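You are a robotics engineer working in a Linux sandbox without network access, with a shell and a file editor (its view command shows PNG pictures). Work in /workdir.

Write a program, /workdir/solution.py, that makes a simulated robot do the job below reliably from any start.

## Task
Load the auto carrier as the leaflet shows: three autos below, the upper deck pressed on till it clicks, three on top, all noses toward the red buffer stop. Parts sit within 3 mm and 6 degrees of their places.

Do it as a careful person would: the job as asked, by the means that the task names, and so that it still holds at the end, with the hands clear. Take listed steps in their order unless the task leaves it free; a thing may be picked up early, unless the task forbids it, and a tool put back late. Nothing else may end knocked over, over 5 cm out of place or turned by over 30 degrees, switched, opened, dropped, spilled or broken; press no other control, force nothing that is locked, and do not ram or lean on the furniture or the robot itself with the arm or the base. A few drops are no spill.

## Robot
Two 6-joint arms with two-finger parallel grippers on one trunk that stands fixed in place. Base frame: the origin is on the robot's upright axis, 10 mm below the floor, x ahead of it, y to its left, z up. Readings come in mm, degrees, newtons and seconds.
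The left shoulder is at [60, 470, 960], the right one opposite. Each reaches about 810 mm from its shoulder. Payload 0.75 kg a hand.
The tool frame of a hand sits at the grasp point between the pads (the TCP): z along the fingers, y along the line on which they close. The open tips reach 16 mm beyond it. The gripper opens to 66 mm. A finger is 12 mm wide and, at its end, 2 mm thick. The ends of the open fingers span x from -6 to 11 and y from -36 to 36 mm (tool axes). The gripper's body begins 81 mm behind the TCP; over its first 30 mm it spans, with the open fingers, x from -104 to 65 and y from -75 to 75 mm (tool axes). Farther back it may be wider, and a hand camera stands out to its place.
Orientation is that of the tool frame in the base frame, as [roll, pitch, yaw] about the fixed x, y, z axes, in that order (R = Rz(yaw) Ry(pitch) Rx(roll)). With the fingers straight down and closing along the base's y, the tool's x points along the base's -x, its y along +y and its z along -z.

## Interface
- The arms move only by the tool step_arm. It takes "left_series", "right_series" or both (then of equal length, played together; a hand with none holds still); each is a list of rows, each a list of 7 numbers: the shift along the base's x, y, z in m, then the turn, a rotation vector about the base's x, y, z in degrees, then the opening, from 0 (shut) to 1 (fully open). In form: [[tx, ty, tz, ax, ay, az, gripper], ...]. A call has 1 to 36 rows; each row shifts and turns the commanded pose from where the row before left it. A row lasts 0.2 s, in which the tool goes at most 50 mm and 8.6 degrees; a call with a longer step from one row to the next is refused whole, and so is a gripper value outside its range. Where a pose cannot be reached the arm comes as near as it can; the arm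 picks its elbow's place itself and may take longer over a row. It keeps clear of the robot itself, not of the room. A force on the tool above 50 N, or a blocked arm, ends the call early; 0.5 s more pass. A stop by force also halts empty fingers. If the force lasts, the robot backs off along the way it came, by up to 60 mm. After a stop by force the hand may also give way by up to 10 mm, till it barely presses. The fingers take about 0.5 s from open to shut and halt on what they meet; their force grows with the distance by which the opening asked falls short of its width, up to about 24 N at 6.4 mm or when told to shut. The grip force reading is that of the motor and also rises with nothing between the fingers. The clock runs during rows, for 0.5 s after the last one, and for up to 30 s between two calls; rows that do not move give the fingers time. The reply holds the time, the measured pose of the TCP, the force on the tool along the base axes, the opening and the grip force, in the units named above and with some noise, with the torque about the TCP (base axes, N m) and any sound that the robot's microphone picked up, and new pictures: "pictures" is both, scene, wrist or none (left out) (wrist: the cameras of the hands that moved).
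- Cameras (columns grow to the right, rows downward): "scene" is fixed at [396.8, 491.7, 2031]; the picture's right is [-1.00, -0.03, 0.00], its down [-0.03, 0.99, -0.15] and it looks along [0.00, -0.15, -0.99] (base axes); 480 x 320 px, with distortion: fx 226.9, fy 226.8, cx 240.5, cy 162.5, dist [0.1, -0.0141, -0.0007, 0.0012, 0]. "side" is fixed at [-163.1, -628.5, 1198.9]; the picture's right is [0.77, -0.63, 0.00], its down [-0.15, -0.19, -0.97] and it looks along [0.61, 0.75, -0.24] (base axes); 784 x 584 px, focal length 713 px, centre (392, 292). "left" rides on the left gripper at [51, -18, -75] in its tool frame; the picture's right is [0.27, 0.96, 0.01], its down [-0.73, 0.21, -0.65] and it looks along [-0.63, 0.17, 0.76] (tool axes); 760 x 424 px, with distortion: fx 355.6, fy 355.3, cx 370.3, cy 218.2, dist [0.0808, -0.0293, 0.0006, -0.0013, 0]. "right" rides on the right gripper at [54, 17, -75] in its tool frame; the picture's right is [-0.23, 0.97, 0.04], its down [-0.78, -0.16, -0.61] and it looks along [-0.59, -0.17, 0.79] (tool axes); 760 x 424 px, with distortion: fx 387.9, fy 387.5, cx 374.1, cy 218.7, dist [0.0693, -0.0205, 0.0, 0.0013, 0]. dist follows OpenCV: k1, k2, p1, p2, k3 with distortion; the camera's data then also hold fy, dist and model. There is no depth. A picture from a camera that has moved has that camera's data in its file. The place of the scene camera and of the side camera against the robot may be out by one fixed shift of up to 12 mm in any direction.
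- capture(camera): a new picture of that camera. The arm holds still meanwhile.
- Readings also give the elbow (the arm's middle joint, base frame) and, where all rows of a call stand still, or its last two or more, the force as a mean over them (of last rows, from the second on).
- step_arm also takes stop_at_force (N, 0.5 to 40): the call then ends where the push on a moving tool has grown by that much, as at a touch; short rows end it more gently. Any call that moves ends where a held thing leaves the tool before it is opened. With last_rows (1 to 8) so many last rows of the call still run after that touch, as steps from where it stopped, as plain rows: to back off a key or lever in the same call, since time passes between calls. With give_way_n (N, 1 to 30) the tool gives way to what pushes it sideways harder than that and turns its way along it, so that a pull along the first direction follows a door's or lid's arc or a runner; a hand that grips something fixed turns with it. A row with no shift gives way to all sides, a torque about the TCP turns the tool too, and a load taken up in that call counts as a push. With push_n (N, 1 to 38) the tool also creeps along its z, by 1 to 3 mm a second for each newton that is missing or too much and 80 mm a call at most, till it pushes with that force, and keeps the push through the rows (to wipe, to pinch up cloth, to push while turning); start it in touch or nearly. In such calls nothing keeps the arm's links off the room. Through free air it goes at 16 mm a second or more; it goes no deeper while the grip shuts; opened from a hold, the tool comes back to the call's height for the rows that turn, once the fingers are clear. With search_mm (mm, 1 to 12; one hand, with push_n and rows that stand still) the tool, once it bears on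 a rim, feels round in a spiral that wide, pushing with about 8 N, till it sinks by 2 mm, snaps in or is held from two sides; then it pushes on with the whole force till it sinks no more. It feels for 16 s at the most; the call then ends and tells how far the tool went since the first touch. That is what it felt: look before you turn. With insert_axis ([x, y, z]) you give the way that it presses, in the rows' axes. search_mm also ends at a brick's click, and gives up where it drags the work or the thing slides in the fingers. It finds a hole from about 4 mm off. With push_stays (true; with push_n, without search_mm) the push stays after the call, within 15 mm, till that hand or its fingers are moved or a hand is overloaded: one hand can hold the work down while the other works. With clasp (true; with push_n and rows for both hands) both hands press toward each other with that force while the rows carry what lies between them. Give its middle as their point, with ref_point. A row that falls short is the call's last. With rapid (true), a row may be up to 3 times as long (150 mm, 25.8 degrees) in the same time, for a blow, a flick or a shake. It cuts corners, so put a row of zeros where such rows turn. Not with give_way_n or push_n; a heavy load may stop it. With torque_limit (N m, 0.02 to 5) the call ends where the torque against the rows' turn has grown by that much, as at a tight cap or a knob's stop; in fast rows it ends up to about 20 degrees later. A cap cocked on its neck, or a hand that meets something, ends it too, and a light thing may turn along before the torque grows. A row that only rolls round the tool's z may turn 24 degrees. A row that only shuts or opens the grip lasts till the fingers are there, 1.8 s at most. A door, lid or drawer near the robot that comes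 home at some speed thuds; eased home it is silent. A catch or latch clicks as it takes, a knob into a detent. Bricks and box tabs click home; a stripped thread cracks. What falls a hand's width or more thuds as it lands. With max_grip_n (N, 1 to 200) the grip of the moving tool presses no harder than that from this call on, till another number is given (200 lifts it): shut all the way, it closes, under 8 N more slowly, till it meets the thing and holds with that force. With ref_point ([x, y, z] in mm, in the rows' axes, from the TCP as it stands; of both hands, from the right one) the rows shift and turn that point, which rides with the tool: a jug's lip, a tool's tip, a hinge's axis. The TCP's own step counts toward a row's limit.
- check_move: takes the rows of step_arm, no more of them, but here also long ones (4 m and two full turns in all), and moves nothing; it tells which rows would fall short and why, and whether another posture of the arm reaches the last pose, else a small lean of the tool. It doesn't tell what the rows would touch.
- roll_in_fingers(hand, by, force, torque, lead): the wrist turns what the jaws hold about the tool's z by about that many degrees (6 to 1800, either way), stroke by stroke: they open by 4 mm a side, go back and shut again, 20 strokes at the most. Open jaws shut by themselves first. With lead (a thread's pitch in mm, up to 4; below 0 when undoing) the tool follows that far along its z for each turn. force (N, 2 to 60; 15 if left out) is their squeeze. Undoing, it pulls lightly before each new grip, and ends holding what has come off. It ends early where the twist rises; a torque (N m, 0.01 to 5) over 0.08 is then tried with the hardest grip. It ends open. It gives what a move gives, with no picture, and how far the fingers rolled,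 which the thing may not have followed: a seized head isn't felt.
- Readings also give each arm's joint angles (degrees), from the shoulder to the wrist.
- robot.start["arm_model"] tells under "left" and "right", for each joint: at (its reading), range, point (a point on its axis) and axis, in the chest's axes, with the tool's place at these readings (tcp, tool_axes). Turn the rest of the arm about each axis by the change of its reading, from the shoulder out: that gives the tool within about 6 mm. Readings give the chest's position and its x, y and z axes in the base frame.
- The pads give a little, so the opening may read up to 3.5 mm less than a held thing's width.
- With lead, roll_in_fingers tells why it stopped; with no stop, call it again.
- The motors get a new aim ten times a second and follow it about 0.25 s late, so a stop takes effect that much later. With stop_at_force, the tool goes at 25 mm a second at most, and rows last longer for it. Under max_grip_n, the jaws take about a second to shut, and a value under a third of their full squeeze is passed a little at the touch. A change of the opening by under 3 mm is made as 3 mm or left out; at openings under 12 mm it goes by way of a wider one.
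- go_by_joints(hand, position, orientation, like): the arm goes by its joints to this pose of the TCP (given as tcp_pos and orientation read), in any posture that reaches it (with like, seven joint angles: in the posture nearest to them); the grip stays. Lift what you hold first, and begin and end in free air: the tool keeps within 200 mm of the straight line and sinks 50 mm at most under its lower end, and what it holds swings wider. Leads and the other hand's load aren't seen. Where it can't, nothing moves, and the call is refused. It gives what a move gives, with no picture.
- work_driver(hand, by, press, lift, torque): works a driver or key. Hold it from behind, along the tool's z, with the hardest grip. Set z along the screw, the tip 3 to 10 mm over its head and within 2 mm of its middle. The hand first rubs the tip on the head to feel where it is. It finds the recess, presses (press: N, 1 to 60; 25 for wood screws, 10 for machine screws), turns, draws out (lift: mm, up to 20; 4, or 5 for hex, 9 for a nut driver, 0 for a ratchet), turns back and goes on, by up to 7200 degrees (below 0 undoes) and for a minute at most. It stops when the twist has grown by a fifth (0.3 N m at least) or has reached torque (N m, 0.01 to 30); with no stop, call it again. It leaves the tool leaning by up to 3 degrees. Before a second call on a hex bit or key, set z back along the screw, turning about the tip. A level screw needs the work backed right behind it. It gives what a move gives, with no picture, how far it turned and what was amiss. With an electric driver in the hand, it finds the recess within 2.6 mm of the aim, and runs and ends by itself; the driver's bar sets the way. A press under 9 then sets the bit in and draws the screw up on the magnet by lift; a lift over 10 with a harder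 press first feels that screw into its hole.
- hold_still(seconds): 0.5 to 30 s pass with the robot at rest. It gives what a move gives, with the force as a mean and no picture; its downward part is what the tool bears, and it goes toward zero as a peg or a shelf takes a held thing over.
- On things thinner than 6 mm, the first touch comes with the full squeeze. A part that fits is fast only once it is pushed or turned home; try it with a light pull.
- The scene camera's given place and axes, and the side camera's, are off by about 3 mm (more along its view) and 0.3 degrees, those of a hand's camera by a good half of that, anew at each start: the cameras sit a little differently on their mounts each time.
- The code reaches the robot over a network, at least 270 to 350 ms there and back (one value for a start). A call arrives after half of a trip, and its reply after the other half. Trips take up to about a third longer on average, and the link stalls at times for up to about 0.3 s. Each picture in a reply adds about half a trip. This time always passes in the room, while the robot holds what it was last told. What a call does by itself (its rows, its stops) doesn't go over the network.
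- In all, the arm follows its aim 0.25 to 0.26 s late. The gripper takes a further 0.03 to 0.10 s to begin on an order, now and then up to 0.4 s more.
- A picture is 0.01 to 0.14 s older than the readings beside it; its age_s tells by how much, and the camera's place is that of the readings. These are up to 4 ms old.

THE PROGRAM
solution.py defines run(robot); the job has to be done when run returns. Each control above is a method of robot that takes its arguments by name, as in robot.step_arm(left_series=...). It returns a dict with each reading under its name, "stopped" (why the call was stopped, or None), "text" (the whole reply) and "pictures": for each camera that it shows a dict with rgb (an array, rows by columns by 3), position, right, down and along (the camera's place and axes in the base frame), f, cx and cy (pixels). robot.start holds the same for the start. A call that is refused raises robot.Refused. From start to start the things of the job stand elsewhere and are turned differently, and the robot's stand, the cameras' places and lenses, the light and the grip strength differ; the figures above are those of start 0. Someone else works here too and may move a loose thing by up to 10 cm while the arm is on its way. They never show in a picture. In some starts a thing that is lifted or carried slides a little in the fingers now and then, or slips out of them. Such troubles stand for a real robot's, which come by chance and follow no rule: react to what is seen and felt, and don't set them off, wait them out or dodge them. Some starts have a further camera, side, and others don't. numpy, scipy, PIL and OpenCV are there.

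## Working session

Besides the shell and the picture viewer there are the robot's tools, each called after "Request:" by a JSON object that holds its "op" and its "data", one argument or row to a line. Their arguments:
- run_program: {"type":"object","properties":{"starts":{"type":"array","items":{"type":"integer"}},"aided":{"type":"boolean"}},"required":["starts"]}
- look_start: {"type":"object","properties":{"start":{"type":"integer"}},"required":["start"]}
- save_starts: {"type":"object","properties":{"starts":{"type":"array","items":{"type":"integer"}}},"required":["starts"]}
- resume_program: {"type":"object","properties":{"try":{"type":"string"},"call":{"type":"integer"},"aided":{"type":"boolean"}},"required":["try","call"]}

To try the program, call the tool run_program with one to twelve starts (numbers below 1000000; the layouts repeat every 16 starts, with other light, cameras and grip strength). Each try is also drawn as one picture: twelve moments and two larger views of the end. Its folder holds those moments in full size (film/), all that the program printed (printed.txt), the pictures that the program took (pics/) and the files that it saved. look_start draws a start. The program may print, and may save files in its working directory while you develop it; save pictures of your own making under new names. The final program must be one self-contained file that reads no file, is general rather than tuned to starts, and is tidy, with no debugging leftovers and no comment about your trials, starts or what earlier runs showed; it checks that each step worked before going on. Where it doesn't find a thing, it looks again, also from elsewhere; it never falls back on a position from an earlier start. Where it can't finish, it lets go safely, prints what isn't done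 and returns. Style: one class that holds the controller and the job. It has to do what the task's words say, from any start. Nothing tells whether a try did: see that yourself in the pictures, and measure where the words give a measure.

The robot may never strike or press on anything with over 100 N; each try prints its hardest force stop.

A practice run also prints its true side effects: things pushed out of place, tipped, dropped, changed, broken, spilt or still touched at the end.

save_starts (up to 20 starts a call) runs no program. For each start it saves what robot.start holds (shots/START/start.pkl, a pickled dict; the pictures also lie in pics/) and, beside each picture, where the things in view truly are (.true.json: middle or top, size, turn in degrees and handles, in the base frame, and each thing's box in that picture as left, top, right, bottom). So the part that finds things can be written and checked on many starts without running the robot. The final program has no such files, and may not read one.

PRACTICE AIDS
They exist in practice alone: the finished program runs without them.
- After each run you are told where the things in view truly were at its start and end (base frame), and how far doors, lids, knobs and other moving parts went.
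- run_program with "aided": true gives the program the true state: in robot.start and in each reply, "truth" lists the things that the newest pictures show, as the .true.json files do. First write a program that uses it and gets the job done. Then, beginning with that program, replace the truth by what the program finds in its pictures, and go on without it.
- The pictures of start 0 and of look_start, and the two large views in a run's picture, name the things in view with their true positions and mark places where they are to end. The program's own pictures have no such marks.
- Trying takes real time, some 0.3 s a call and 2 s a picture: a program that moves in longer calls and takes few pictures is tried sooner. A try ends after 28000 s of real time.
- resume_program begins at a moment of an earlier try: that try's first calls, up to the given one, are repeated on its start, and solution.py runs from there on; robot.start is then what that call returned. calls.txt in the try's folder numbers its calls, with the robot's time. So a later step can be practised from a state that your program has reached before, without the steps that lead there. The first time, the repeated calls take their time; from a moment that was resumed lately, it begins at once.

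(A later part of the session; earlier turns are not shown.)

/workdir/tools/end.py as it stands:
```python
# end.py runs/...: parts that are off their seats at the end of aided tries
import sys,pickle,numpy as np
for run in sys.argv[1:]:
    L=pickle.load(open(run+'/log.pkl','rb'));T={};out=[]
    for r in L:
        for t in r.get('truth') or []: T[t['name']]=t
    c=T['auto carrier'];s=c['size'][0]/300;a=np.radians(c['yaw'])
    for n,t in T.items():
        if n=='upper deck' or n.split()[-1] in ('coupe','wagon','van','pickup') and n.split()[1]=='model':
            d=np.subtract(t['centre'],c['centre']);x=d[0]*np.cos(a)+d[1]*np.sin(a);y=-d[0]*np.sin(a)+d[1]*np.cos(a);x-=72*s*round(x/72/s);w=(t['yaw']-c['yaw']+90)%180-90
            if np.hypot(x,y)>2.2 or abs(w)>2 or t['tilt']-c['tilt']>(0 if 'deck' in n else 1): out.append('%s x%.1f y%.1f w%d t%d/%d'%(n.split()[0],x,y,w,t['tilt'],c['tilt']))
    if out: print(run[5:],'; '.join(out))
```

```bash
cd /workdir && sed -n 1000,1140p dev/job.py; python3 tools/build.py dev exp/all.py; wc -l solution.py; cat exp/all.py
```

```text
    def seated(self, name):
        """Whether a part is in its seat. While that is in doubt, pictures from other sides decide.

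        The full deck shows little of itself, so it is not fitted anew under an auto that is still where it was seated.
        """
        views, base = [], self.base(name)
        while 1 < (stray := self.stray(name)) < 5 and len(views) < 3:
            view = self.inspect(name, views)
            if name in AUTOS and not (base == "deck" and name in self.loaded and self.stray(name) <= 1):
                self.follow(view, base)
        return stray <= 1

    def advance(self, name):
        """Take a part one stage nearer to its seat. The left arm loads; the right one brings things to it.

        A part that has just been brought is loaded from where it is, even if that is awkward.
        Before the deck goes on, and after a placing was broken off, the autos already on the base must be in place.
        """
        (left, right), base = self.arms, self.base(name)
        B = self.things[base].pose
        target = B @ self.seat(name) @ shift(z=HOVER)
        if not self.holder(name):
            self.fence_clutter(name)
        takes = {arm.hand: self.takes(arm, name) for arm in self.arms}
        helper = min(self.arms, key=lambda arm: (not arm.held, takes[arm.hand][0].cost if takes[arm.hand] else np.inf))
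        relayed = name in AUTOS or self.side(name)
        direct, detour = [], []
        if not self.side(name) and right.held not in AUTOS:
            direct = self.plan(left, name, takes["left"], [target] if name in AUTOS else [target, target @ turn(z=180)])
        if not direct or direct[0].cost > 6 and not (left.held or right.held or name == self.brought):
            if not relayed:
                helper, detour = right, [] if left.held else self.plan_handover()
            elif not direct or helper is right:
                detour = self.plan_relay(helper, name, target)
        if not direct + detour:
            if not self.holder(name):
                self.forget(name)
            raise RuntimeError(f"there is no way to take the {title(name)}")
        arm, job = (helper, detour[0]) if detour else (left, direct[0])
        to_check = [auto for auto in self.order if auto in self.riders(base, B)] if arm.held or name == "deck" else []
        if not arm.held:
            self.pick(arm, name, job)
        if detour:
            (self.set_down if relayed else self.hold_out)(arm, job.poses[1])
            self.brought = name
        elif all(auto in self.things and self.seated(auto) for auto in to_check):
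            self.place(arm, inv(B) @ job.poses[1])
        else:
            self.lay_aside(arm)
            self.load_level(to_check)

    def attempt(self, step, *arguments):
        """What a step reports, or None if it meets with a setback."""
        try:
            return step(*arguments)
        except (*TROUBLES, self.robot.Refused) as setback:
            note("SETBACK", setback if isinstance(setback, RuntimeError) else traceback.format_exc())  #DEV
            print(f"Setback: {setback}.")
            self.upset = True
            self.setbacks += 1
            self.brought = None
            return None

    def persist(self, step, tries, failure):
        """Repeat a step till it reports that its aim is reached."""
        for _ in range(tries):
            keep(self)  #DEV
            if self.attempt(step):
                self.setbacks = 0
                return
        raise TimeoutError(failure)

    def load(self, name):
        """Bring a part into its seat, from wherever it is."""
        def step():
            self.locate(self.base(name))
            self.locate(name)
            return name == "deck" and self.clicked or self.seated(name) or self.advance(name)

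        self.persist(step, 14, f"the {title(name)} could not be put in its place")
        self.loaded.add(name)

    def load_level(self, names):
        """Load these autos, and see that all of them are still in their bays."""
        for _ in range(6):
            for name in names:
                self.load(name)
            if all(self.things[name].sightings for name in names):
                return
        raise TimeoutError(f"the autos do not stay in their bays on the {self.base(names[0])}")

    def fit_deck(self):
        """Set the deck into its sockets and press it home. From then on the carrier goes where the deck goes."""
        def step():
            self.load("deck")
            self.loaded.remove("deck")
            self.press_deck()
            self.put("deck", self.things["deck"].pose, NUDGED if self.clicked else (5,) * 6)
            self.inspect("deck", [])
            if not self.clicked:
                self.advance("deck")
            return self.clicked

        self.clicked = False
        self.persist(step, 5, "the deck does not click into place")
        self.loaded.add("carrier")
        self.put("deck", facing(self.things["deck"].pose, self.things["carrier"].pose), (2, 2, 2, 1, 1, 1))

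    def work(self):
        steps = ["the autos below", "the upper deck", "the autos on top"]
        try:
            self.order = self.read_leaflet()
            self.persist(self.survey_table, 3, "not all parts were found")
            self.load_level(self.order[:3])
            steps.pop(0)
            self.fit_deck()
            steps.pop(0)
            self.load_level(self.order[3:])
            print("The carrier is loaded.")
        except (*TROUBLES, TimeoutError, self.robot.Refused) as failure:
            note(traceback.format_exc())  #DEV
            print(f"Stopped, as {failure}. Not done: {', '.join(steps)}.")
        for arm in self.arms:
            self.withdraw(arm)

    def withdraw(self, arm):
        """Put down whatever the hand still holds, and take it clear."""
        for put_down in (self.lay_aside, self.lower):
            if arm.held:
                self.attempt(put_down, arm)
        self.attempt(self.open_wide, arm)
        self.attempt(self.park, arm)


def run(robot):
    AutoLoader(robot).work()
2010 solution.py
def print(*a):
    note('PRINT', *a)
    if not str(a[0]).startswith('Setback'): __import__('builtins').print(*a)
def main(robot):
    TAP.job = j = AutoLoader(robot)
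    j.work()
```

Request:
{"op": "run_program", "data": {
  "starts": [153,150,155,160,156,137],
  "aided": true
}}

```text
start 153: the program ran to its end; ended at 666 s after 279 calls; force stops 0; side effects: none; picture: runs/044_start153/film.png
truly, at the start (base frame, mm): auto carrier middle [468.0, 260.0, 811.0], turned 106.0 degrees; red model coupe middle [521.0, -203.0, 806.0], turned -40.0 degrees; teal model wagon middle [441.0, -65.0, 805.0], turned 11.0 degrees; yellow model pickup middle [516.0, -137.0, 806.0], turned -29.0 degrees; blue model van middle [458.0, -190.0, 804.0], turned 8.0 degrees; white model coupe middle [430.0, 12.0, 806.0], turned 107.0 degrees; orange model wagon middle [484.0, -1.0, 806.0], turned -61.0 degrees; upper deck middle [571.0, -90.0, 810.0], turned 105.0 degrees; sliding door of the long model boxcar middle [620.0, 303.0, 824.0], slid to -0.0 (shut 0.0, open 25.0); board of autos middle [517.0, -99.0, 795.0], turned -80.0 degrees; long model boxcar middle [635.0, 306.0, 821.0], turned -79.0 degrees; plain end truck of the long model boxcar middle [648.0, 243.0, 801.0], turned to 0.0 degrees (shut -15.0, open 15.0)
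truly, at the end (base frame, mm): auto carrier middle [467.0, 260.0, 811.0], turned 106.0 degrees; red model coupe middle [487.0, 193.0, 834.0], turned 106.0 degrees; teal model wagon middle [467.0, 260.0, 834.0], turned 106.0 degrees; yellow model pickup middle [448.0, 327.0, 834.0], turned 106.0 degrees; blue model van middle [487.0, 193.0, 856.0], turned 106.0 degrees; white model coupe middle [467.0, 260.0, 856.0], turned 107.0 degrees; orange model wagon middle [447.0, 327.0, 856.0], turned 107.0 degrees; upper deck middle [467.0, 260.0, 839.0], turned 106.0 degrees; board of autos middle [518.0, -95.0, 795.0], turned -80.0 degrees; auto carrier leaflet middle [383.0, 660.0, 924.0], turned -80.0 degrees; sliding door of the long model boxcar middle [620.0, 303.0, 824.0], slid to -0.0 (shut 0.0, open 25.0)
truly, parts that move: sliding door of the long model boxcar slides from 0 (shut) to 25 (open) mm: -0 at the start, -0 to -0 on the way, -0 at the end; plain end truck of the long model boxcar turns from -15 (shut) to 15 (open) degrees: 0 at the start, 0 to 0 on the way, 0 at the end; brake end truck of the long model boxcar turns from -15 (shut) to 15 (open) degrees: 0 at the start, 0 to 0 on the way, 0 at the end; tweezer leg turns from 0 (shut) to 3 (open) degrees: -0 at the start, -0 to -0 on the way, -0 at the end; inner brake end wheelset of the long model boxcar turns from 0 (shut) to 360 (open) degrees: 0 at the start, 0 to 0 on the way, 0 at the end; outer brake end wheelset of the long model boxcar turns from 0 (shut) to 360 (open) degrees: 0 at the start, 0 to 0 on the way, 0 at the end; inner plain end wheelset of the long model boxcar turns from 0 (shut) to 360 (open) degrees: 0 at the start, 0 to 0 on the way, 0 at the end
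The carrier is loaded.
calls 279 pics 73 real 618 cpu 71

start 150: the program ran to its end; ended at 547 s after 242 calls; force stops 0; side effects: none; picture: runs/044_start150/film.png
truly, at the start (base frame, mm): auto carrier middle [417.0, 370.0, 819.0], turned -152.0 degrees; red model coupe middle [495.0, -68.0, 813.0], turned 77.0 degrees; teal model wagon middle [415.0, -118.0, 811.0], turned -14.0 degrees; yellow model pickup middle [498.0, -133.0, 813.0], turned -163.0 degrees; blue model van middle [448.0, 44.0, 813.0], turned -150.0 degrees; white model coupe middle [512.0, 41.0, 813.0], turned 72.0 degrees; orange model wagon middle [437.0, -56.0, 813.0], turned -177.0 degrees; upper deck middle [567.0, -37.0, 817.0], turned 93.0 degrees; board of autos middle [504.0, -60.0, 802.0], turned -93.0 degrees; sliding door of the long model boxcar middle [591.0, 372.0, 832.0], slid to 0.0 (shut 0.0, open 25.0); long model boxcar middle [606.0, 375.0, 829.0], turned -77.0 degrees; brake end truck of the long model boxcar middle [592.0, 439.0, 809.0], turned to 0.0 degrees (shut -15.0, open 15.0); roofwalk model boxcar middle [646.0, 369.0, 828.0], turned -78.0 degrees; plain end truck of the long model boxcar middle [621.0, 311.0, 809.0], turned to 0.0 degrees (shut -15.0, open 15.0); heavily chipped model boxcar middle [682.0, 377.0, 826.0], turned -78.0 degrees; paint-stained mixing cup middle [662.0, 477.0, 819.0], turned -78.0 degrees
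truly, at the end (base frame, mm): auto carrier middle [417.0, 368.0, 819.0], turned -152.0 degrees; red model coupe middle [477.0, 400.0, 842.0], turned -152.0 degrees; teal model wagon middle [417.0, 368.0, 842.0], turned -152.0 degrees; yellow model pickup middle [357.0, 335.0, 841.0], turned -151.0 degrees; blue model van middle [476.0, 400.0, 864.0], turned -151.0 degrees; white model coupe middle [416.0, 368.0, 863.0], turned -152.0 degrees; orange model wagon middle [357.0, 335.0, 862.0], turned -152.0 degrees; upper deck middle [417.0, 368.0, 846.0], turned 28.0 degrees; sliding door of the long model boxcar middle [591.0, 372.0, 832.0], slid to 0.0 (shut 0.0, open 25.0); board of autos middle [504.0, -60.0, 802.0], turned -93.0 degrees; long model boxcar middle [606.0, 375.0, 829.0], turned -77.0 degrees; inner plain end wheelset of the long model boxcar middle [619.0, 321.0, 808.0], turned to 0.0 degrees (shut 0.0, open 360.0); plain end truck of the long model boxcar middle [621.0, 311.0, 809.0], turned to 0.0 degrees (shut -15.0, open 15.0)
truly, parts that move: sliding door of the long model boxcar slides from 0 (shut) to 25 (open) mm: 0 at the start, 0 to 0 on the way, 0 at the end; brake end truck of the long model boxcar turns from -15 (shut) to 15 (open) degrees: 0 at the start, 0 to 0 on the way, 0 at the end; plain end truck of the long model boxcar turns from -15 (shut) to 15 (open) degrees: 0 at the start, 0 to 0 on the way, 0 at the end; tweezer leg turns from 0 (shut) to 3 (open) degrees: -0 at the start, -0 to -0 on the way, -0 at the end; inner plain end wheelset of the long model boxcar turns from 0 (shut) to 360 (open) degrees: 0 at the start, 0 to 0 on the way, 0 at the end; inner brake end wheelset of the long model boxcar turns from 0 (shut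) to 360 (open) degrees: 0 at the start, 0 to 0 on the way, 0 at the end
The carrier is loaded.
calls 242 pics 68 real 535 cpu 56

start 155: the program ran to its end; ended at 574 s after 246 calls; force stops 0; side effects: none; picture: runs/044_start155/film.png
truly, at the start (base frame, mm): auto carrier middle [450.0, 283.0, 817.0], turned -105.0 degrees; red model coupe middle [346.0, -94.0, 810.0], turned -142.0 degrees; teal model wagon middle [360.0, 48.0, 810.0], turned 18.0 degrees; yellow model pickup middle [428.0, -184.0, 810.0], turned -137.0 degrees; blue model van middle [356.0, -162.0, 810.0], turned 82.0 degrees; white model coupe middle [414.0, -116.0, 810.0], turned -111.0 degrees; orange model wagon middle [362.0, -34.0, 810.0], turned 170.0 degrees; upper deck middle [501.0, -34.0, 815.0], turned 78.0 degrees; board of autos middle [420.0, -65.0, 798.0], turned -93.0 degrees; model auto transporter middle [619.0, -203.0, 891.0], turned -94.0 degrees; sliding door of the long model boxcar middle [614.0, 261.0, 827.0], slid to -0.0 (shut 0.0, open 24.0); tweezer leg middle [624.0, -34.0, 800.0], turned to -0.0 degrees (shut 0.0, open 3.0); long model boxcar middle [630.0, 260.0, 824.0], turned -94.0 degrees; plain end truck of the long model boxcar middle [626.0, 197.0, 805.0], turned to 0.0 degrees (shut -15.0, open 15.0); painting stand middle [619.0, -203.0, 854.0], turned -94.0 degrees; steel tweezers middle [631.0, -33.0, 797.0], turned -173.0 degrees
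truly, at the end (base frame, mm): auto carrier middle [445.0, 285.0, 817.0], turned -106.0 degrees; red model coupe middle [467.0, 359.0, 842.0], turned -106.0 degrees; teal model wagon middle [444.0, 285.0, 842.0], turned -106.0 degrees; yellow model pickup middle [423.0, 211.0, 842.0], turned -106.0 degrees; blue model van middle [467.0, 359.0, 866.0], turned -106.0 degrees; white model coupe middle [445.0, 285.0, 866.0], turned -106.0 degrees; orange model wagon middle [423.0, 210.0, 866.0], turned -106.0 degrees; upper deck middle [445.0, 285.0, 847.0], turned -106.0 degrees; model auto transporter middle [619.0, -203.0, 891.0], turned -94.0 degrees; board of autos middle [421.0, -71.0, 798.0], turned -92.0 degrees; painting stand middle [619.0, -203.0, 854.0], turned -94.0 degrees; sliding door of the long model boxcar middle [614.0, 261.0, 827.0], slid to -0.0 (shut 0.0, open 24.0); kit box lid middle [631.0, -518.0, 843.0], turned -55.0 degrees; long model boxcar middle [630.0, 260.0, 824.0], turned -94.0 degrees
truly, parts that move: sliding door of the long model boxcar slides from 0 (shut) to 24 (open) mm: -0 at the start, -0 to -0 on the way, -0 at the end; tweezer leg turns from 0 (shut) to 3 (open) degrees: -0 at the start, -0 to -0 on the way, -0 at the end; plain end truck of the long model boxcar turns from -15 (shut) to 15 (open) degrees: 0 at the start, 0 to 0 on the way, 0 at the end; brake end truck of the long model boxcar turns from -15 (shut) to 15 (open) degrees: -0 at the start, -0 to -0 on the way, -0 at the end; outer brake end wheelset of the long model boxcar turns from 0 (shut) to 360 (open) degrees: 0 at the start, 0 to 0 on the way, 0 at the end; outer brake end wheelset of the roofwalk model box turns from 0 (shut) to 360 (open) degrees: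 0 at the start, 0 to 0 on the way, 0 at the end; plain end truck of the heavily chipped model boxca turns from -15 (shut) to 15 (open) degrees: -0 at the start, -0 to -0 on the way, -0 at the end; outer plain end wheelset of the heavily chipped mo turns from 0 (shut) to 360 (open) degrees: 0 at the start, 0 to 0 on the way, 0 at the end
The carrier is loaded.
calls 246 pics 69 real 557 cpu 62

start 160: the program ran to its end; ended at 551 s after 247 calls; force stops 0; side effects: none; picture: runs/044_start160/film.png
truly, at the start (base frame, mm): auto carrier middle [455.0, 221.0, 833.0], turned -134.0 degrees; red model coupe middle [410.0, -77.0, 824.0], turned -50.0 degrees; teal model wagon middle [473.0, -16.0, 824.0], turned -115.0 degrees; yellow model pickup middle [403.0, -151.0, 824.0], turned 82.0 degrees; blue model van middle [441.0, -182.0, 824.0], turned 70.0 degrees; white model coupe middle [391.0, 33.0, 822.0], turned -70.0 degrees; orange model wagon middle [478.0, 52.0, 822.0], turned -50.0 degrees; upper deck middle [544.0, -156.0, 830.0], turned -71.0 degrees; sliding door of the long model boxcar middle [603.0, 300.0, 842.0], slid to 0.0 (shut 0.0, open 24.0); long model boxcar middle [619.0, 303.0, 838.0], turned -79.0 degrees; board of autos middle [468.0, -82.0, 813.0], turned -81.0 degrees; brake end truck of the long model boxcar middle [606.0, 365.0, 819.0], turned to 0.0 degrees (shut -15.0, open 15.0); plain end truck of the long model boxcar middle [631.0, 241.0, 819.0], turned to 0.0 degrees (shut -15.0, open 15.0); roofwalk model boxcar middle [658.0, 295.0, 838.0], turned -79.0 degrees; heavily chipped model boxcar middle [695.0, 303.0, 837.0], turned -79.0 degrees; paint-stained mixing cup middle [677.0, 404.0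, 829.0], turned -79.0 degrees
truly, at the end (base frame, mm): auto carrier middle [455.0, 221.0, 833.0], turned -134.0 degrees; red model coupe middle [508.0, 275.0, 859.0], turned -134.0 degrees; teal model wagon middle [454.0, 221.0, 858.0], turned -134.0 degrees; yellow model pickup middle [400.0, 165.0, 857.0], turned -134.0 degrees; blue model van middle [508.0, 276.0, 883.0], turned -134.0 degrees; white model coupe middle [454.0, 221.0, 882.0], turned -135.0 degrees; orange model wagon middle [400.0, 165.0, 881.0], turned -135.0 degrees; upper deck middle [454.0, 221.0, 863.0], turned -134.0 degrees; board of autos middle [468.0, -80.0, 813.0], turned -82.0 degrees; sliding door of the long model boxcar middle [603.0, 300.0, 842.0], slid to 0.0 (shut 0.0, open 24.0); long model boxcar middle [619.0, 303.0, 838.0], turned -79.0 degrees; brake end truck of the long model boxcar middle [606.0, 365.0, 819.0], turned to 0.0 degrees (shut -15.0, open 15.0); model auto transporter middle [681.0, -150.0, 910.0], turned -74.0 degrees; plain end truck of the long model boxcar middle [631.0, 241.0, 819.0], turned to 0.0 degrees (shut -15.0, open 15.0)
truly, parts that move: sliding door of the long model boxcar slides from 0 (shut) to 24 (open) mm: 0 at the start, 0 to 0 on the way, 0 at the end; brake end truck of the long model boxcar turns from -15 (shut) to 15 (open) degrees: 0 at the start, 0 to 0 on the way, 0 at the end; plain end truck of the long model boxcar turns from -15 (shut) to 15 (open) degrees: 0 at the start, 0 to 0 on the way, 0 at the end; tweezer leg turns from 0 (shut) to 3 (open) degrees: -0 at the start, -0 to -0 on the way, -0 at the end; outer plain end wheelset of the long model boxcar turns from 0 (shut) to 360 (open) degrees: 0 at the start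, 0 to 0 on the way, 0 at the end; outer plain end wheelset of the roofwalk model box turns from 0 (shut) to 360 (open) degrees: 0 at the start, 0 to 0 on the way, 0 at the end
The carrier is loaded.
calls 247 pics 68 real 541 cpu 56

start 156: the program ran to its end; ended at 574 s after 265 calls; force stops 0; side effects: none; picture: runs/044_start156/film.png
truly, at the start (base frame, mm): auto carrier middle [491.0, 179.0, 820.0], turned -127.0 degrees; red model coupe middle [369.0, -32.0, 815.0], turned 73.0 degrees; orange model wagon middle [412.0, -275.0, 815.0], turned -20.0 degrees; yellow model pickup middle [411.0, -30.0, 815.0], turned -85.0 degrees; blue model van middle [439.0, -118.0, 815.0], turned 105.0 degrees; white model coupe middle [460.0, -214.0, 815.0], turned 171.0 degrees; teal model wagon middle [397.0, -127.0, 815.0], turned 94.0 degrees; upper deck middle [516.0, -129.0, 820.0], turned 99.0 degrees; board of autos middle [456.0, -138.0, 804.0], turned -81.0 degrees; tweezer leg middle [646.0, -129.0, 805.0], turned to -0.0 degrees (shut 0.0, open 3.0); model auto transporter middle [678.0, -322.0, 890.0], turned -91.0 degrees; steel tweezers middle [653.0, -130.0, 802.0], turned 174.0 degrees; painting stand middle [678.0, -322.0, 855.0], turned -91.0 degrees; rod tube stopper middle [704.0, -62.0, 809.0], turned -85.0 degrees
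truly, at the end (base frame, mm): auto carrier middle [490.0, 180.0, 820.0], turned -126.0 degrees; red model coupe middle [532.0, 237.0, 843.0], turned -126.0 degrees; orange model wagon middle [490.0, 180.0, 843.0], turned -126.0 degrees; yellow model pickup middle [449.0, 123.0, 843.0], turned -126.0 degrees; blue model van middle [532.0, 236.0, 865.0], turned -126.0 degrees; white model coupe middle [491.0, 180.0, 865.0], turned -127.0 degrees; teal model wagon middle [448.0, 124.0, 865.0], turned -127.0 degrees; upper deck middle [490.0, 180.0, 848.0], turned -126.0 degrees; board of autos middle [456.0, -138.0, 804.0], turned -81.0 degrees; model auto transporter middle [678.0, -322.0, 890.0], turned -91.0 degrees; auto carrier leaflet middle [550.0, 565.0, 927.0], turned -98.0 degrees
truly, parts that move: tweezer leg turns from 0 (shut) to 3 (open) degrees: -0 at the start, -0 to -0 on the way, -0 at the end; sliding door of the long model boxcar slides from 0 (shut) to 26 (open) mm: 0 at the start, 0 to 0 on the way, 0 at the end; brake end truck of the long model boxcar turns from -15 (shut) to 15 (open) degrees: 0 at the start, 0 to 0 on the way, 0 at the end; outer brake end wheelset of the long model boxcar turns from 0 (shut) to 360 (open) degrees: 0 at the start, 0 to 0 on the way, 0 at the end; plain end truck of the long model boxcar turns from -15 (shut) to 15 (open) degrees: 0 at the start, 0 to 0 on the way, 0 at the end; inner brake end wheelset of the long model boxcar turns from 0 (shut) to 360 (open) degrees: 0 at the start, 0 to 0 on the way, 0 at the end; inner plain end wheelset of the long model boxcar turns from 0 (shut) to 360 (open) degrees: 0 at the start, 0 to 0 on the way, 0 at the end; outer plain end wheelset of the long model boxcar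 turns from 0 (shut) to 360 (open) degrees: 0 at the start, 0 to 0 on the way, 0 at the end
The carrier is loaded.
calls 265 pics 72 real 574 cpu 66

start 137: the program ran to its end; ended at 641 s after 284 calls; force stops 0; side effects: none; picture: runs/044_start137/film.png
truly, at the start (base frame, mm): auto carrier middle [467.0, 260.0, 811.0], turned 106.0 degrees; red model coupe middle [521.0, -202.0, 806.0], turned -40.0 degrees; teal model wagon middle [441.0, -65.0, 805.0], turned 11.0 degrees; yellow model pickup middle [516.0, -137.0, 806.0], turned -29.0 degrees; blue model van middle [458.0, -190.0, 804.0], turned 8.0 degrees; white model coupe middle [430.0, 13.0, 806.0], turned 107.0 degrees; orange model wagon middle [484.0, -1.0, 806.0], turned -61.0 degrees; upper deck middle [571.0, -90.0, 810.0], turned 105.0 degrees; board of autos middle [517.0, -99.0, 795.0], turned -80.0 degrees; sliding door of the long model boxcar middle [620.0, 303.0, 824.0], slid to 0.0 (shut 0.0, open 25.0); long model boxcar middle [635.0, 306.0, 821.0], turned -79.0 degrees; plain end truck of the long model boxcar middle [648.0, 243.0, 801.0], turned to 0.0 degrees (shut -15.0, open 15.0)
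truly, at the end (base frame, mm): auto carrier middle [470.0, 261.0, 811.0], turned 107.0 degrees; red model coupe middle [491.0, 193.0, 834.0], turned 108.0 degrees; teal model wagon middle [469.0, 261.0, 834.0], turned 107.0 degrees; yellow model pickup middle [449.0, 327.0, 834.0], turned 107.0 degrees; blue model van middle [491.0, 194.0, 856.0], turned 108.0 degrees; white model coupe middle [470.0, 260.0, 856.0], turned 107.0 degrees; orange model wagon middle [449.0, 327.0, 856.0], turned 107.0 degrees; upper deck middle [470.0, 261.0, 839.0], turned 107.0 degrees; board of autos middle [517.0, -98.0, 795.0], turned -80.0 degrees; auto carrier leaflet middle [383.0, 660.0, 924.0], turned -80.0 degrees; sliding door of the long model boxcar middle [620.0, 303.0, 824.0], slid to 0.0 (shut 0.0, open 25.0)
truly, parts that move: sliding door of the long model boxcar slides from 0 (shut) to 25 (open) mm: 0 at the start, 0 to 0 on the way, 0 at the end; plain end truck of the long model boxcar turns from -15 (shut) to 15 (open) degrees: 0 at the start, 0 to 0 on the way, 0 at the end; brake end truck of the long model boxcar turns from -15 (shut) to 15 (open) degrees: 0 at the start, 0 to 0 on the way, 0 at the end; tweezer leg turns from 0 (shut) to 3 (open) degrees: -0 at the start, -0 to -0 on the way, -0 at the end; outer plain end wheelset of the long model boxcar turns from 0 (shut) to 360 (open) degrees: 0 at the start, 0 to 0 on the way, 0 at the end; inner plain end wheelset of the long model boxcar turns from 0 (shut) to 360 (open) degrees: 0 at the start, 0 to 0 on the way, 0 at the end; inner brake end wheelset of the long model boxcar turns from 0 (shut) to 360 (open) degrees: 0 at the start, 0 to 0 on the way, 0 at the end; outer brake end wheelset of the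 long model boxcar turns from 0 (shut) to 360 (open) degrees: 0 at the start, 0 to 0 on the way, 0 at the end
The carrier is loaded.
calls 284 pics 79 real 608 cpu 69
```

```bash
cd /workdir && python3 tools/end.py runs/044_* ; for r in runs/044_*; do echo == $r; grep -n "SETBACK\|stopped" $r/notes.txt | cut -c1-160; done
```

```text
== runs/044_start137
194:126 SETBACK the yellow pickup is not where it was
== runs/044_start150
== runs/044_start153
== runs/044_start155
== runs/044_start156
== runs/044_start160
```

```bash
cd /workdir && for r in runs/044_*; do echo == $r; grep -A4 "pick left" $r/notes.txt | grep "  see" | cut -c1-130 | awk 'NR%1==0' | head -16; done
```

```text
== runs/044_start137
51   see red 2 0.88 0.73 315 [-1.17  2.25 -3.03  0.54 -0.24 -0.07] 
89   see teal 2 0.74 0.70 363 [-1.41  0.92 -6.36 -0.06  0.47  1.52] 
126   see yellow 6 0.38 0.21 97 [ 67.54 -85.2   -1.72 -15.17  -2.53  26.62] 
130   see yellow 2 0.82 0.74 244 [ 0.79  0.31  0.79  0.75 -2.44  0.45] 
132   see yellow 2 0.75 0.65 237 [ 0.34  0.64  0.53  0.79 -0.85  0.2 ] 
164   see deck 1 0.92 0.75 582 [-2.81  1.01 -3.66  0.05 -0.01  0.32] 
166   see deck 1 0.87 0.66 535 [0.08 0.39 0.06 0.24 0.24 0.01] 
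226   see blue 2 0.84 0.75 177 [-2.94  4.04 -3.41  0.87  1.51  0.2 ] 
245   see white 2 0.94 0.86 334 [-1.31  0.82 -1.52 -0.18 -0.83  1.1 ] 
247   see white 2 0.81 0.66 280 [ 0.08 -0.13 -0.28 -0.78 -0.21  0.47] 
263   see orange 2 0.85 0.74 466 [-0.76  0.83 -2.39 -0.03  1.52 -0.12] 
265   see orange 2 0.70 0.59 344 [-0.43 -0.16 -0.39 -1.03  1.35 -0.12] 
== runs/044_start150
46   see red 2 0.86 0.73 316 [ 1.19  2.33 -2.28  0.84 -0.11  0.02] 
64   see teal 2 0.75 0.67 394 [-0.54  0.24 -3.52 -1.37  0.1   0.  ] 
66   see teal 2 0.75 0.55 381 [ 0.01 -0.2  -0.39 -0.77 -0.27 -0.2 ] 
104   see yellow 2 0.85 0.74 263 [-0.34  1.29  0.23  0.17  1.24  0.82] 
137   see deck 1 0.94 0.76 644 [-1.11  1.08 -0.91  0.29  0.47  0.38] 
139   see deck 1 0.93 0.69 617 [ 0.1   0.05  0.04  0.05  0.28 -0.01] 
171   see blue 2 0.84 0.52 184 [-0.87 -0.11 -0.63  0.26 -0.89  0.83] 
173   see blue 2 0.81 0.67 171 [ 0.18 -0.33  0.33  0.27 -1.13  0.29] 
201   see white 2 0.96 0.87 347 [-0.28  0.5   0.29  0.61 -0.06  0.47] 
203   see white 2 0.94 0.82 323 [-0.08 -0.03  0.01  0.26  0.44  0.06] 
222   see orange 2 0.87 0.58 444 [ 0.    0.23 -0.53  0.32  1.17  0.58] 
224   see orange 4 0.75 0.54 349 [-0.25 -0.21  0.81 -1.31  0.64 -0.21] 
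== runs/044_start153
50   see red 2 0.88 0.74 301 [-0.57  2.8  -1.74 -0.17 -0.73 -0.13] 
88   see teal 2 0.86 0.68 407 [-1.84 -1.98 -6.61  1.26  0.74 -0.08] 
126   see yellow 2 0.82 0.72 252 [-0.55  0.69 -2.12 -0.12 -0.54  0.18] 
158   see deck 1 0.93 0.77 556 [-1.55  1.09 -2.77  0.23  0.06  0.06] 
160   see deck 1 0.92 0.61 542 [ 0.17  0.56 -0.39  0.19  0.28 -0.  ] 
212   see blue 2 0.85 0.72 176 [-1.8   1.94 -2.81  1.59 -0.42  0.07] 
240   see white 2 0.95 0.87 339 [-0.44  2.85 -1.42 -0.23 -0.64  0.75] 
242   see white 2 0.87 0.73 306 [ 0.2   0.66 -0.46 -0.67  0.44  0.19] 
259   see orange 2 0.91 0.78 509 [ 0.2   1.51 -2.85  0.03  1.41 -0.58] 
261   see orange 2 0.76 0.63 394 [-0.48  0.52 -0.14 -0.56  1.8  -0.3 ] 
== runs/044_start155
44   see red 2 0.83 0.80 288 [-1.63 -4.67 -8.06  0.78  0.19 -0.69] 
63   see teal 2 0.88 0.54 418 [-1.8  -1.75 -3.11 -1.08  0.39 -0.27] 
65   see teal 2 0.76 0.60 329 [-0.09 -0.27 -0.05 -0.98 -0.31  0.03] 
105   see yellow 2 0.78 0.70 255 [ 0.59 -0.49 -1.91 -0.69  0.48 -0.16] 
138   see deck 1 0.89 0.71 598 [-0.04  0.85 -1.98  0.61  0.04 -0.1 ] 
140   see deck 1 0.88 0.57 490 [-0.36 -0.25 -0.15 -0.07  0.23  0.01] 
168   see blue 2 0.87 0.75 192 [-0.91  0.66 -3.98 -0.42 -0.63 -0.12] 
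170   see blue 2 0.85 0.59 183 [-0.31 -0.22 -1.28 -0.84  0.22 -0.07] 
206   see white 2 0.87 0.83 315 [ 0.91  0.59 -0.82 -0.39  0.73  0.02] 
226   see orange 2 0.85 0.59 439 [ 0.41 -1.23  0.6  -0.79  0.36  0.41] 
228   see orange 6 0.74 0.51 367 [ 0.02 -0.52 -0.21 -0.78  0.52  0.14] 
== runs/044_start156
32   see red 2 0.86 0.65 294 [ 3.12  3.47  0.95 -0.45 -0.94  0.02] 
70   see orange 2 0.83 0.68 423 [-0.14  1.86  0.2   0.09  1.47 -0.09] 
88   see yellow 2 0.76 0.72 235 [-0.08  0.97 -0.78  1.7   0.11 -0.39] 
90   see yellow 2 0.74 0.60 232 [-0.24  0.71 -0.77  0.31  1.18  0.01] 
121   see deck 1 0.91 0.76 621 [ 0.23 -0.12  0.17  0.79 -0.08 -0.31] 
123   see deck 1 0.90 0.66 588 [ 0.02 -0.01 -0.15  0.05 -0.14 -0.02] 
178   see blue 2 0.82 0.78 181 [ 0.3   1.21  0.49  0.07 -2.79 -0.  ] 
222   see white 2 0.94 0.88 332 [ 0.6   0.94 -1.17 -0.72 -0.45 -0.23] 
244   see teal 6 0.78 0.45 409 [-0.3   0.7  -0.04  1.21  0.22 -0.2 ] 
246   see teal 6 0.87 0.43 400 [-0.21  0.31 -0.03  0.65  0.73 -0.11] 
== runs/044_start160
26   see red 2 0.87 0.71 299 [ 1.99 -0.31 -1.22  1.81 -0.44 -0.16] 
63   see teal 2 0.83 0.54 428 [-2.01  0.21 -0.78  0.18  0.43  1.04] 
98   see yellow 2 0.80 0.68 240 [-0.1   0.59 -1.43  0.81  0.09  1.  ] 
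130   see deck 1 0.91 0.78 597 [-1.04  0.12 -0.76  0.26  0.21  0.43] 
132   see deck 1 0.88 0.60 493 [-0.27 -0.1   0.12 -0.07  0.14  0.01] 
186   see blue 2 0.83 0.68 181 [ 0.44 -0.54 -2.1  -0.99 -0.46  0.21] 
204   see white 2 0.87 0.86 302 [-2.01  0.03  0.01 -1.24  0.05 -1.28] 
206   see white 2 0.79 0.74 281 [-0.98 -0.06  0.13 -0.27  0.27 -0.55] 
225   see orange 2 0.64 0.73 319 [-1.86  0.15 -2.27  1.15 -0.92 -3.43] 
```

```bash
cd /workdir && sed -n 165,205p runs/044_start137/notes.txt | cut -c1-170; cat tools/hist.py; cat tools/end.py | head -40
```

```text
103 drive left 4 [464.16 259.21 915.66] err [-1.49  0.46 -3.1   0.32  0.42 -0.17]
104   see teal 2 0.81 0.71 386 [-0.35  1.41 -4.39 -0.97  2.87 -0.73] 
104   see carrier 1 0.41 0.75 144 [-0.28  0.14  0.93  0.18  0.24 -0.09] 
104 seated? teal [-0.11 -0.27 -1.25  0.84 -0.21 -0.58]
105 drive left 11 [ 292.82  298.97 1116.1 ] err [ 1.41  0.6  -3.23  0.15  0.31 -0.15]
106 drive right 11 [ 374.03  -75.74 1021.56] err [ 0.83 -1.63  5.64  0.41 -0.12 -0.15]
107   see yellow 4 0.57 0.63 110 [ 0.76  2.87 -0.2   1.01  0.43  0.35] 
107   see white 1 0.68 0.77 154 [ 0.51  2.52 -1.28  0.83  3.61  0.33] 
107   see orange 1 0.67 0.62 198 [ 0.79  2.79  0.03  2.67 -0.83  0.51] 
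107   relay 0 [428.  78.] 0.00 1.76 9.28
107   relay 2 [416.  90.] 90.00 2.57 2.47
107 pick right yellow 2.47 side 0 roll (0, 0) [0.  0.  5.2] lean 35.00 34
108 drive right 9 [ 509.78 -139.88  856.65] err [ 1.76  2.81  6.01  0.82 -0.11 -0.22]
109   see yellow 2 0.68 0.69 201 [ 1.22  1.87 -0.15  0.91  0.2  -0.48] 
110 drive right 3 [ 510.78 -139.1   833.07] err [ 1.05  0.07 -0.36 -0.05  0.13  0.12]
111   see yellow 4 0.60 0.66 205 [ 0.87  1.22 -0.3   1.82 -0.19 -0.15] 
112 drive right 2 [ 511.38 -138.71  816.72] err [-0.03 -0.11 -1.21 -0.51  0.43  0.19]
113 drive right 1 [ 511.38 -138.71  810.72] err [1.18 2.24 1.93 0.38 0.06 0.13]
114 drive right 1 [ 511.38 -138.71  810.72] err [0.69 1.2  0.85 0.13 0.   0.13]
115 gripped 20.20 21.19 [-0.02 -0.    6.02]
117 drive right 37 [416.05  78.3  838.96] err [-2.97 -1.75 -1.68 -0.38 -0.04  0.21]
118   hold 19 0.51 0.46 156 [ 0.15  0.31  1.21  0.18  0.67 -0.24]
119 drive right 2 [416.36  77.96 818.6 ] err [ 1.24 -2.25 -0.26 -0.29 -0.22 -0.09]
120 drive right 3 [417.6   75.71 808.04] err [ 0.99  1.13  3.23  0.35 -0.5   0.11]
123 drive right 4 [419.15  77.76 843.86] err [ 1.12 -0.3   0.9  -0.06 -0.28 -0.07]
123 pick left yellow 0.86 side 0 roll (0, 0) [0.   0.   2.43] lean -0.00 34
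124 drive right 18 [ 292.82 -318.97 1056.1 ] err [ 0.65  4.74  2.41  0.57 -0.31 -0.2 ]
125 drive left 13 [418.12  85.05 858.22] err [-0.94 -0.4  -1.36  0.14  0.03  0.34]
126   see yellow 6 0.38 0.21 97 [ 67.54 -85.2   -1.72 -15.17  -2.53  26.62] 
126 SETBACK the yellow pickup is not where it was
126 PRINT Setback: the yellow pickup is not where it was.
127 drive left 6 [396.36 134.87 977.2 ] err [-1.78 -1.36 -1.91  0.39  0.27  0.08]
128   see yellow 8 0.77 0.74 153 [443. 143. 788.] 
128 pick left yellow 0.66 side 0 roll (-2, 2) [ 0.   -0.14  3.82] lean 9.99 34
129 drive left 6 [442.25 136.57 851.91] err [ 1.38 -1.01 -0.37 -0.01 -0.17  0.01]
130   see yellow 2 0.82 0.74 244 [ 0.79  0.31  0.79  0.75 -2.44  0.45] 
131 drive left 2 [442.48 136.58 829.55] err [ 1.07 -0.39 -0.46 -0.07  0.13  0.15]
132   see yellow 2 0.75 0.65 237 [ 0.34  0.64  0.53  0.79 -0.85  0.2 ] 
133 drive left 2 [442.52 136.74 813.82] err [ 0.59  0.59  0.11 -0.09  0.04  0.2 ]
134 drive left 1 [442.52 136.74 807.82] err [ 0.68  0.02  0.75 -0.18  0.04  0.34]
135 gripped 20.30 21.21 [-0.03 -0.12  4.52]
# hist.py RUN [from to]: true moves of things over a try
import sys,pickle,numpy as np
L=pickle.load(open(f'/workdir/runs/{sys.argv[1]}/log.pkl','rb'))
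a,b=(int(x) for x in sys.argv[2:4]) if len(sys.argv)>3 else (0,9999)
last={}
for i,r in enumerate(L):
    for t in r.get('truth') or []:
        if 'yaw' not in t: continue
        v=np.r_[t['centre'],t['yaw'],t['tilt']]
        n=t['name']
        if n in last and np.abs(v-last[n]).max()>float(sys.argv[4] if len(sys.argv)>4 else 2):
            if a<=i<=b: print(i,n,last[n].astype(int).tolist(),'->',v.astype(int).tolist())
            last[n]=v
        last.setdefault(n,v)
# end.py runs/...: parts that are off their seats at the end of aided tries
import sys,pickle,numpy as np
for run in sys.argv[1:]:
    L=pickle.load(open(run+'/log.pkl','rb'));T={};out=[]
    for r in L:
        for t in r.get('truth') or []: T[t['name']]=t
    c=T['auto carrier'];s=c['size'][0]/300;a=np.radians(c['yaw'])
    for n,t in T.items():
        if n=='upper deck' or n.split()[-1] in ('coupe','wagon','van','pickup') and n.split()[1]=='model':
            d=np.subtract(t['centre'],c['centre']);x=d[0]*np.cos(a)+d[1]*np.sin(a);y=-d[0]*np.sin(a)+d[1]*np.cos(a);x-=72*s*round(x/72/s);w=(t['yaw']-c['yaw']+90)%180-90
            if np.hypot(x,y)>2.2 or abs(w)>2 or t['tilt']-c['tilt']>(0 if 'deck' in n else 1): out.append('%s x%.1f y%.1f w%d t%d/%d'%(n.split()[0],x,y,w,t['tilt'],c['tilt']))
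    if out: print(run[5:],'; '.join(out))
```

```bash
cd /workdir && for s in 153 155 160; do echo == $s; python3 tools/hist.py 044_start$s 0 400 1.5 2>&1 | grep -i "board\|carrier" | cut -c1-200| head -20; done; python3 tools/hist.py 044_start137 110 132 1.5 | cut -c1-200
```

```text
== 153
200 board of autos [517, -99, 795, -80, 0] -> [518, -94, 795, -80, 0]
== 155
163 auto carrier [450, 283, 817, -105, 0] -> [447, 284, 817, -105, 0]
231 board of autos [420, -65, 798, -93, 0] -> [421, -71, 798, -92, 0]
238 auto carrier [447, 284, 817, -105, 0] -> [445, 285, 817, -106, 0]
== 160
59 board of autos [468, -82, 813, -81, 0] -> [465, -82, 813, -81, 0]
230 board of autos [465, -82, 813, -81, 0] -> [468, -80, 813, -82, 0]
116 yellow model pickup [517, -135, 806, -29, 0] -> [501, -128, 862, 173, 39]
117 yellow model pickup [501, -128, 862, 173, 39] -> [404, 97, 831, 91, 1]
119 yellow model pickup [404, 97, 831, 91, 1] -> [409, 96, 813, 91, 1]
120 yellow model pickup [409, 96, 813, 91, 1] -> [410, 97, 805, 91, 2]
122 yellow model pickup [410, 97, 805, 91, 2] -> [410, 97, 800, 91, 0]
125 yellow model pickup [410, 97, 800, 91, 0] -> [435, 149, 800, 92, 0]
```

```bash
cd /workdir && show(){ echo "== $1 $2-$3"; awk -v a=$2 -v b=$3 '$1>=a && $1<=b' runs/044_start$1/notes.txt | cut -c1-150; python3 tools/hist.py 044_start$1 $2 $3 0.5 | cut -c1-160; }; show 153 192 202; show 155 224 240; show 160 52 60; show 160 223 231
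```

```text
== 153 192-202
192 drive right 14 [ 449.3  -201.77  856.04] err [ 0.7   0.41  1.15  0.38 -0.1  -0.05]
193   see blue 2 0.86 0.69 187 [ 0.96  0.03 -0.77  3.54 -6.89  1.64] 
194 drive right 5 [ 448.95 -202.41  830.92] err [ 0.56  0.61  0.71  0.51 -0.04 -0.05]
195   see blue 2 0.80 0.67 161 [ 0.93  0.12 -2.64  1.24  0.89  0.65] 
196 drive right 2 [ 449.57 -202.65  813.63] err [ 0.08  0.51  0.59  0.27  0.04 -0.15]
197 drive right 1 [ 449.57 -202.65  807.63] err [ 0.83  1.15  2.64  0.13 -0.31  0.15]
198 drive right 1 [ 449.57 -202.65  807.63] err [ 0.99  1.15  2.61  0.28 -0.31  0.19]
199 drive right 1 [ 449.57 -202.65  807.63] err [ 0.92  1.04  2.43 -0.1  -0.3   0.46]
200 gripped 19.90 21.20 [1.35 0.01 7.56]
202 drive right 36 [416.06  79.61 840.55] err [ 0.11  1.   -1.45 -0.26  0.08  0.04]
197 blue model van [458, -190, 804, 8, 6] -> [459, -190, 804, 8, 6]
197 board of autos [517, -99, 795, -80, 0] -> [517, -98, 795, -80, 0]
200 blue model van [459, -190, 804, 8, 6] -> [460, -190, 804, 8, 6]
200 white model coupe [430, 13, 806, 107, 0] -> [431, 15, 806, 107, 0]
200 orange model wagon [484, -1, 806, -61, 0] -> [485, 3, 806, -61, 0]
200 board of autos [517, -98, 795, -80, 0] -> [518, -94, 795, -80, 0]
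201 blue model van [460, -190, 804, 8, 6] -> [430, -46, 855, -134, 62]
201 orange model wagon [485, 3, 806, -61, 0] -> [485, 2, 806, -61, 0]
201 board of autos [518, -94, 795, -80, 0] -> [518, -95, 795, -80, 0]
202 blue model van [430, -46, 855, -134, 62] -> [408, 103, 829, 91, 2]
== 155 224-240
225 drive left 33 [342.66 -27.65 857.81] err [ 1.31  0.6   2.02 -0.05 -0.16  0.44]
226   see orange 2 0.85 0.59 439 [ 0.41 -1.23  0.6  -0.79  0.36  0.41] 
227 drive left 3 [342.8  -28.18 835.33] err [ 0.08  1.18 -2.04  0.13 -0.03  0.17]
228   see orange 6 0.74 0.51 367 [ 0.02 -0.52 -0.21 -0.78  0.52  0.14] 
229 drive left 2 [342.85 -28.31 819.26] err [-0.86 -0.95  0.75 -0.08  0.11  0.15]
230 drive left 1 [342.85 -28.31 813.26] err [ 2.06  0.51 -0.66  0.08 -0.11  0.46]
231 gripped 22.00 23.36 [-1.97 -0.02  3.45]
232 drive left 24 [414.17 207.58 901.7 ] err [ 0.85 -0.74  0.84 -0.15 -0.28  0.34]
233   hold 1 0.67 0.61 272 [-0.62  0.34  0.42  0.26 -0.5   0.48]
233   see deck 1 0.79 0.73 51 [ 0.57 -1.07 -0.44  0.03  0.09 -0.07] 
234 drive left 3 [414.2  205.84 883.78] err [ 0.31 -0.52  0.86 -0.19 -0.15  0.14]
235 drive left 1 [414.2  205.84 876.48] err [ 0.38 -0.52  0.14 -0.22 -0.23  0.03]
236   hold 1 0.70 0.61 285 [-0.03 -0.03  0.11 -0.06  0.06 -0.02]
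236   see deck 1 0.74 0.66 79 [ 0.11 -0.35 -0.5  -0.05  0.33 -0.11] 
236   miss [0.46 0.87 2.91 0.46 0.79 2.88]
237 drive left 2 [414.14 205.75 871.93] err [ 0.07 -0.79  0.47 -0.29 -0.17 -0.05]
237   miss [ 0.8   0.33 -1.28  0.8   0.36 -1.43]
239 drive left 4 [413.91 205.82 904.4 ] err [ 0.27  0.01 -0.06  0.03 -0.15  0.2 ]
240 drive left 4 [400.82 192.29 943.06] err [-0.63  1.19 -1.44  0.14  0.31 -0.08]
231 orange model wagon [363, -34, 810, 170, 0] -> [364, -33, 810, 170, 0]
231 board of autos [421, -66, 798, -92, 0] -> [421, -71, 798, -92, 0]
232 orange model wagon [364, -33, 810, 170, 0] -> [428, 211, 899, -104, 0]
234 orange model wagon [428, 211, 899, -104, 0] -> [427, 209, 882, -105, 0]
235 orange model wagon [427, 209, 882, -105, 0] -> [427, 209, 874, -105, 0]
237 orange model wagon [427, 209, 874, -105, 0] -> [427, 209, 869, -105, 0]
238 auto carrier [447, 284, 817, -105, 0] -> [445, 285, 817, -106, 0]
238 red model coupe [468, 359, 842, -105, 0] -> [467, 359, 842, -106, 0]
238 teal model wagon [448, 285, 842, -105, 0] -> [444, 285, 842, -106, 0]
238 yellow model pickup [427, 210, 842, -105, 0] -> [423, 211, 842, -106, 0]
238 blue model van [468, 359, 866, -105, 0] -> [467, 359, 866, -106, 0]
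238 white model coupe [447, 284, 866, -105, 0] -> [445, 285, 866, -106, 0]
238 orange model wagon [427, 209, 869, -105, 0] -> [423, 210, 866, -106, 0]
238 upper deck [447, 284, 847, -105, 0] -> [445, 285, 847, -106, 0]
== 160 52-60
52 gripped 22.20 23.33 [-6.51  0.32  4.34]
53 drive right 8 [403.27 -54.41 862.71] err [ 0.77 -0.56 -0.33  0.17 -0.19  0.09]
54   hold 1 0.64 0.42 251 [ 0.64 -0.4   1.09 -0.71 -0.55 -0.44]
55 drive right 2 [403.44 -53.94 842.61] err [ 0.43 -1.32 -0.83 -0.24  0.07 -0.19]
56 drive right 3 [403.86 -55.27 832.25] err [ 0.61  0.68  1.91  0.21 -0.17  0.38]
57 drive right 2 [403.86 -55.27 826.25] err [ 1.56  1.92  8.    0.62 -0.36  0.04]
60 drive right 4 [403.62 -53.93 866.56] err [ 1.1  -1.14  0.65  0.06 -0.24 -0.17]
60 pick left teal 2.01 side 0 roll (0, 0) [0.   0.   4.86] lean 30.00 36
52 yellow model pickup [403, -151, 824, 82, 0] -> [403, -151, 824, 81, 0]
53 teal model wagon [473, -16, 824, -115, 0] -> [407, -54, 853, -90, 1]
54 teal model wagon [407, -54, 853, -90, 1] -> [406, -55, 852, -90, 1]
55 teal model wagon [406, -55, 852, -90, 1] -> [407, -55, 832, -90, 1]
56 teal model wagon [407, -55, 832, -90, 1] -> [407, -54, 825, -89, 1]
57 teal model wagon [407, -54, 825, -89, 1] -> [408, -53, 825, -90, 1]
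58 orange model wagon [478, 52, 822, -50, 9] -> [478, 53, 822, -50, 9]
59 teal model wagon [408, -53, 825, -90, 1] -> [405, -53, 824, -90, 0]
59 yellow model pickup [403, -151, 824, 81, 0] -> [402, -151, 824, 82, 0]
59 blue model van [441, -182, 824, 70, 0] -> [440, -182, 824, 71, 0]
59 white model coupe [391, 33, 822, -70, 8] -> [389, 34, 822, -71, 9]
59 orange model wagon [478, 53, 822, -50, 9] -> [476, 53, 822, -54, 9]
59 upper deck [544, -156, 830, -71, 0] -> [542, -155, 830, -71, 0]
59 board of autos [468, -82, 813, -81, 0] -> [465, -82, 813, -81, 0]
== 160 223-231
223   see white 2 0.93 0.85 316 [-0.1   1.16 -3.07  0.86  1.09  0.25] 
223   see deck 1 0.86 0.78 282 [-0.12 -0.02  0.13 -0.07  0.02  0.05] 
223 seated? white [-0.08  0.01 -0.43 -1.04 -0.32  0.41]
223 pick left orange 1.15 side 0 roll (-4, 2) [ 0.   -0.28  4.97] lean 14.96 36
224 drive left 15 [472.23  59.07 878.57] err [-1.27  1.36  1.87  0.11 -0.11 -0.46]
225   see orange 2 0.64 0.73 319 [-1.86  0.15 -2.27  1.15 -0.92 -3.43] 
225   misfit orange 96.70
226 drive left 3 [470.56  59.19 853.37] err [ 0.32  1.01 -0.88 -0.06 -0.18  0.05]
227   see orange 4 0.62 0.57 264 [-0.04 -0.24  1.25 -2.16  1.51 -0.26] 
228 drive left 2 [470.87  59.48 838.07] err [-0.1   0.03 -0.23  0.2   0.04  0.28]
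229 drive left 1 [470.87  59.48 832.07] err [-0.2   0.24  0.02 -0.03 -0.03 -0.1 ]
230 gripped 21.80 23.38 [-0.29 -0.27  5.05]
231 drive left 21 [402.97 170.07 926.01] err [ 1.81 -1.14 -2.17 -0.01  0.06 -0.01]
230 orange model wagon [476, 53, 822, -54, 9] -> [475, 51, 822, -54, 9]
230 board of autos [466, -82, 813, -81, 0] -> [468, -80, 813, -82, 0]
231 orange model wagon [475, 51, 822, -54, 9] -> [401, 165, 912, -135, 1]
```

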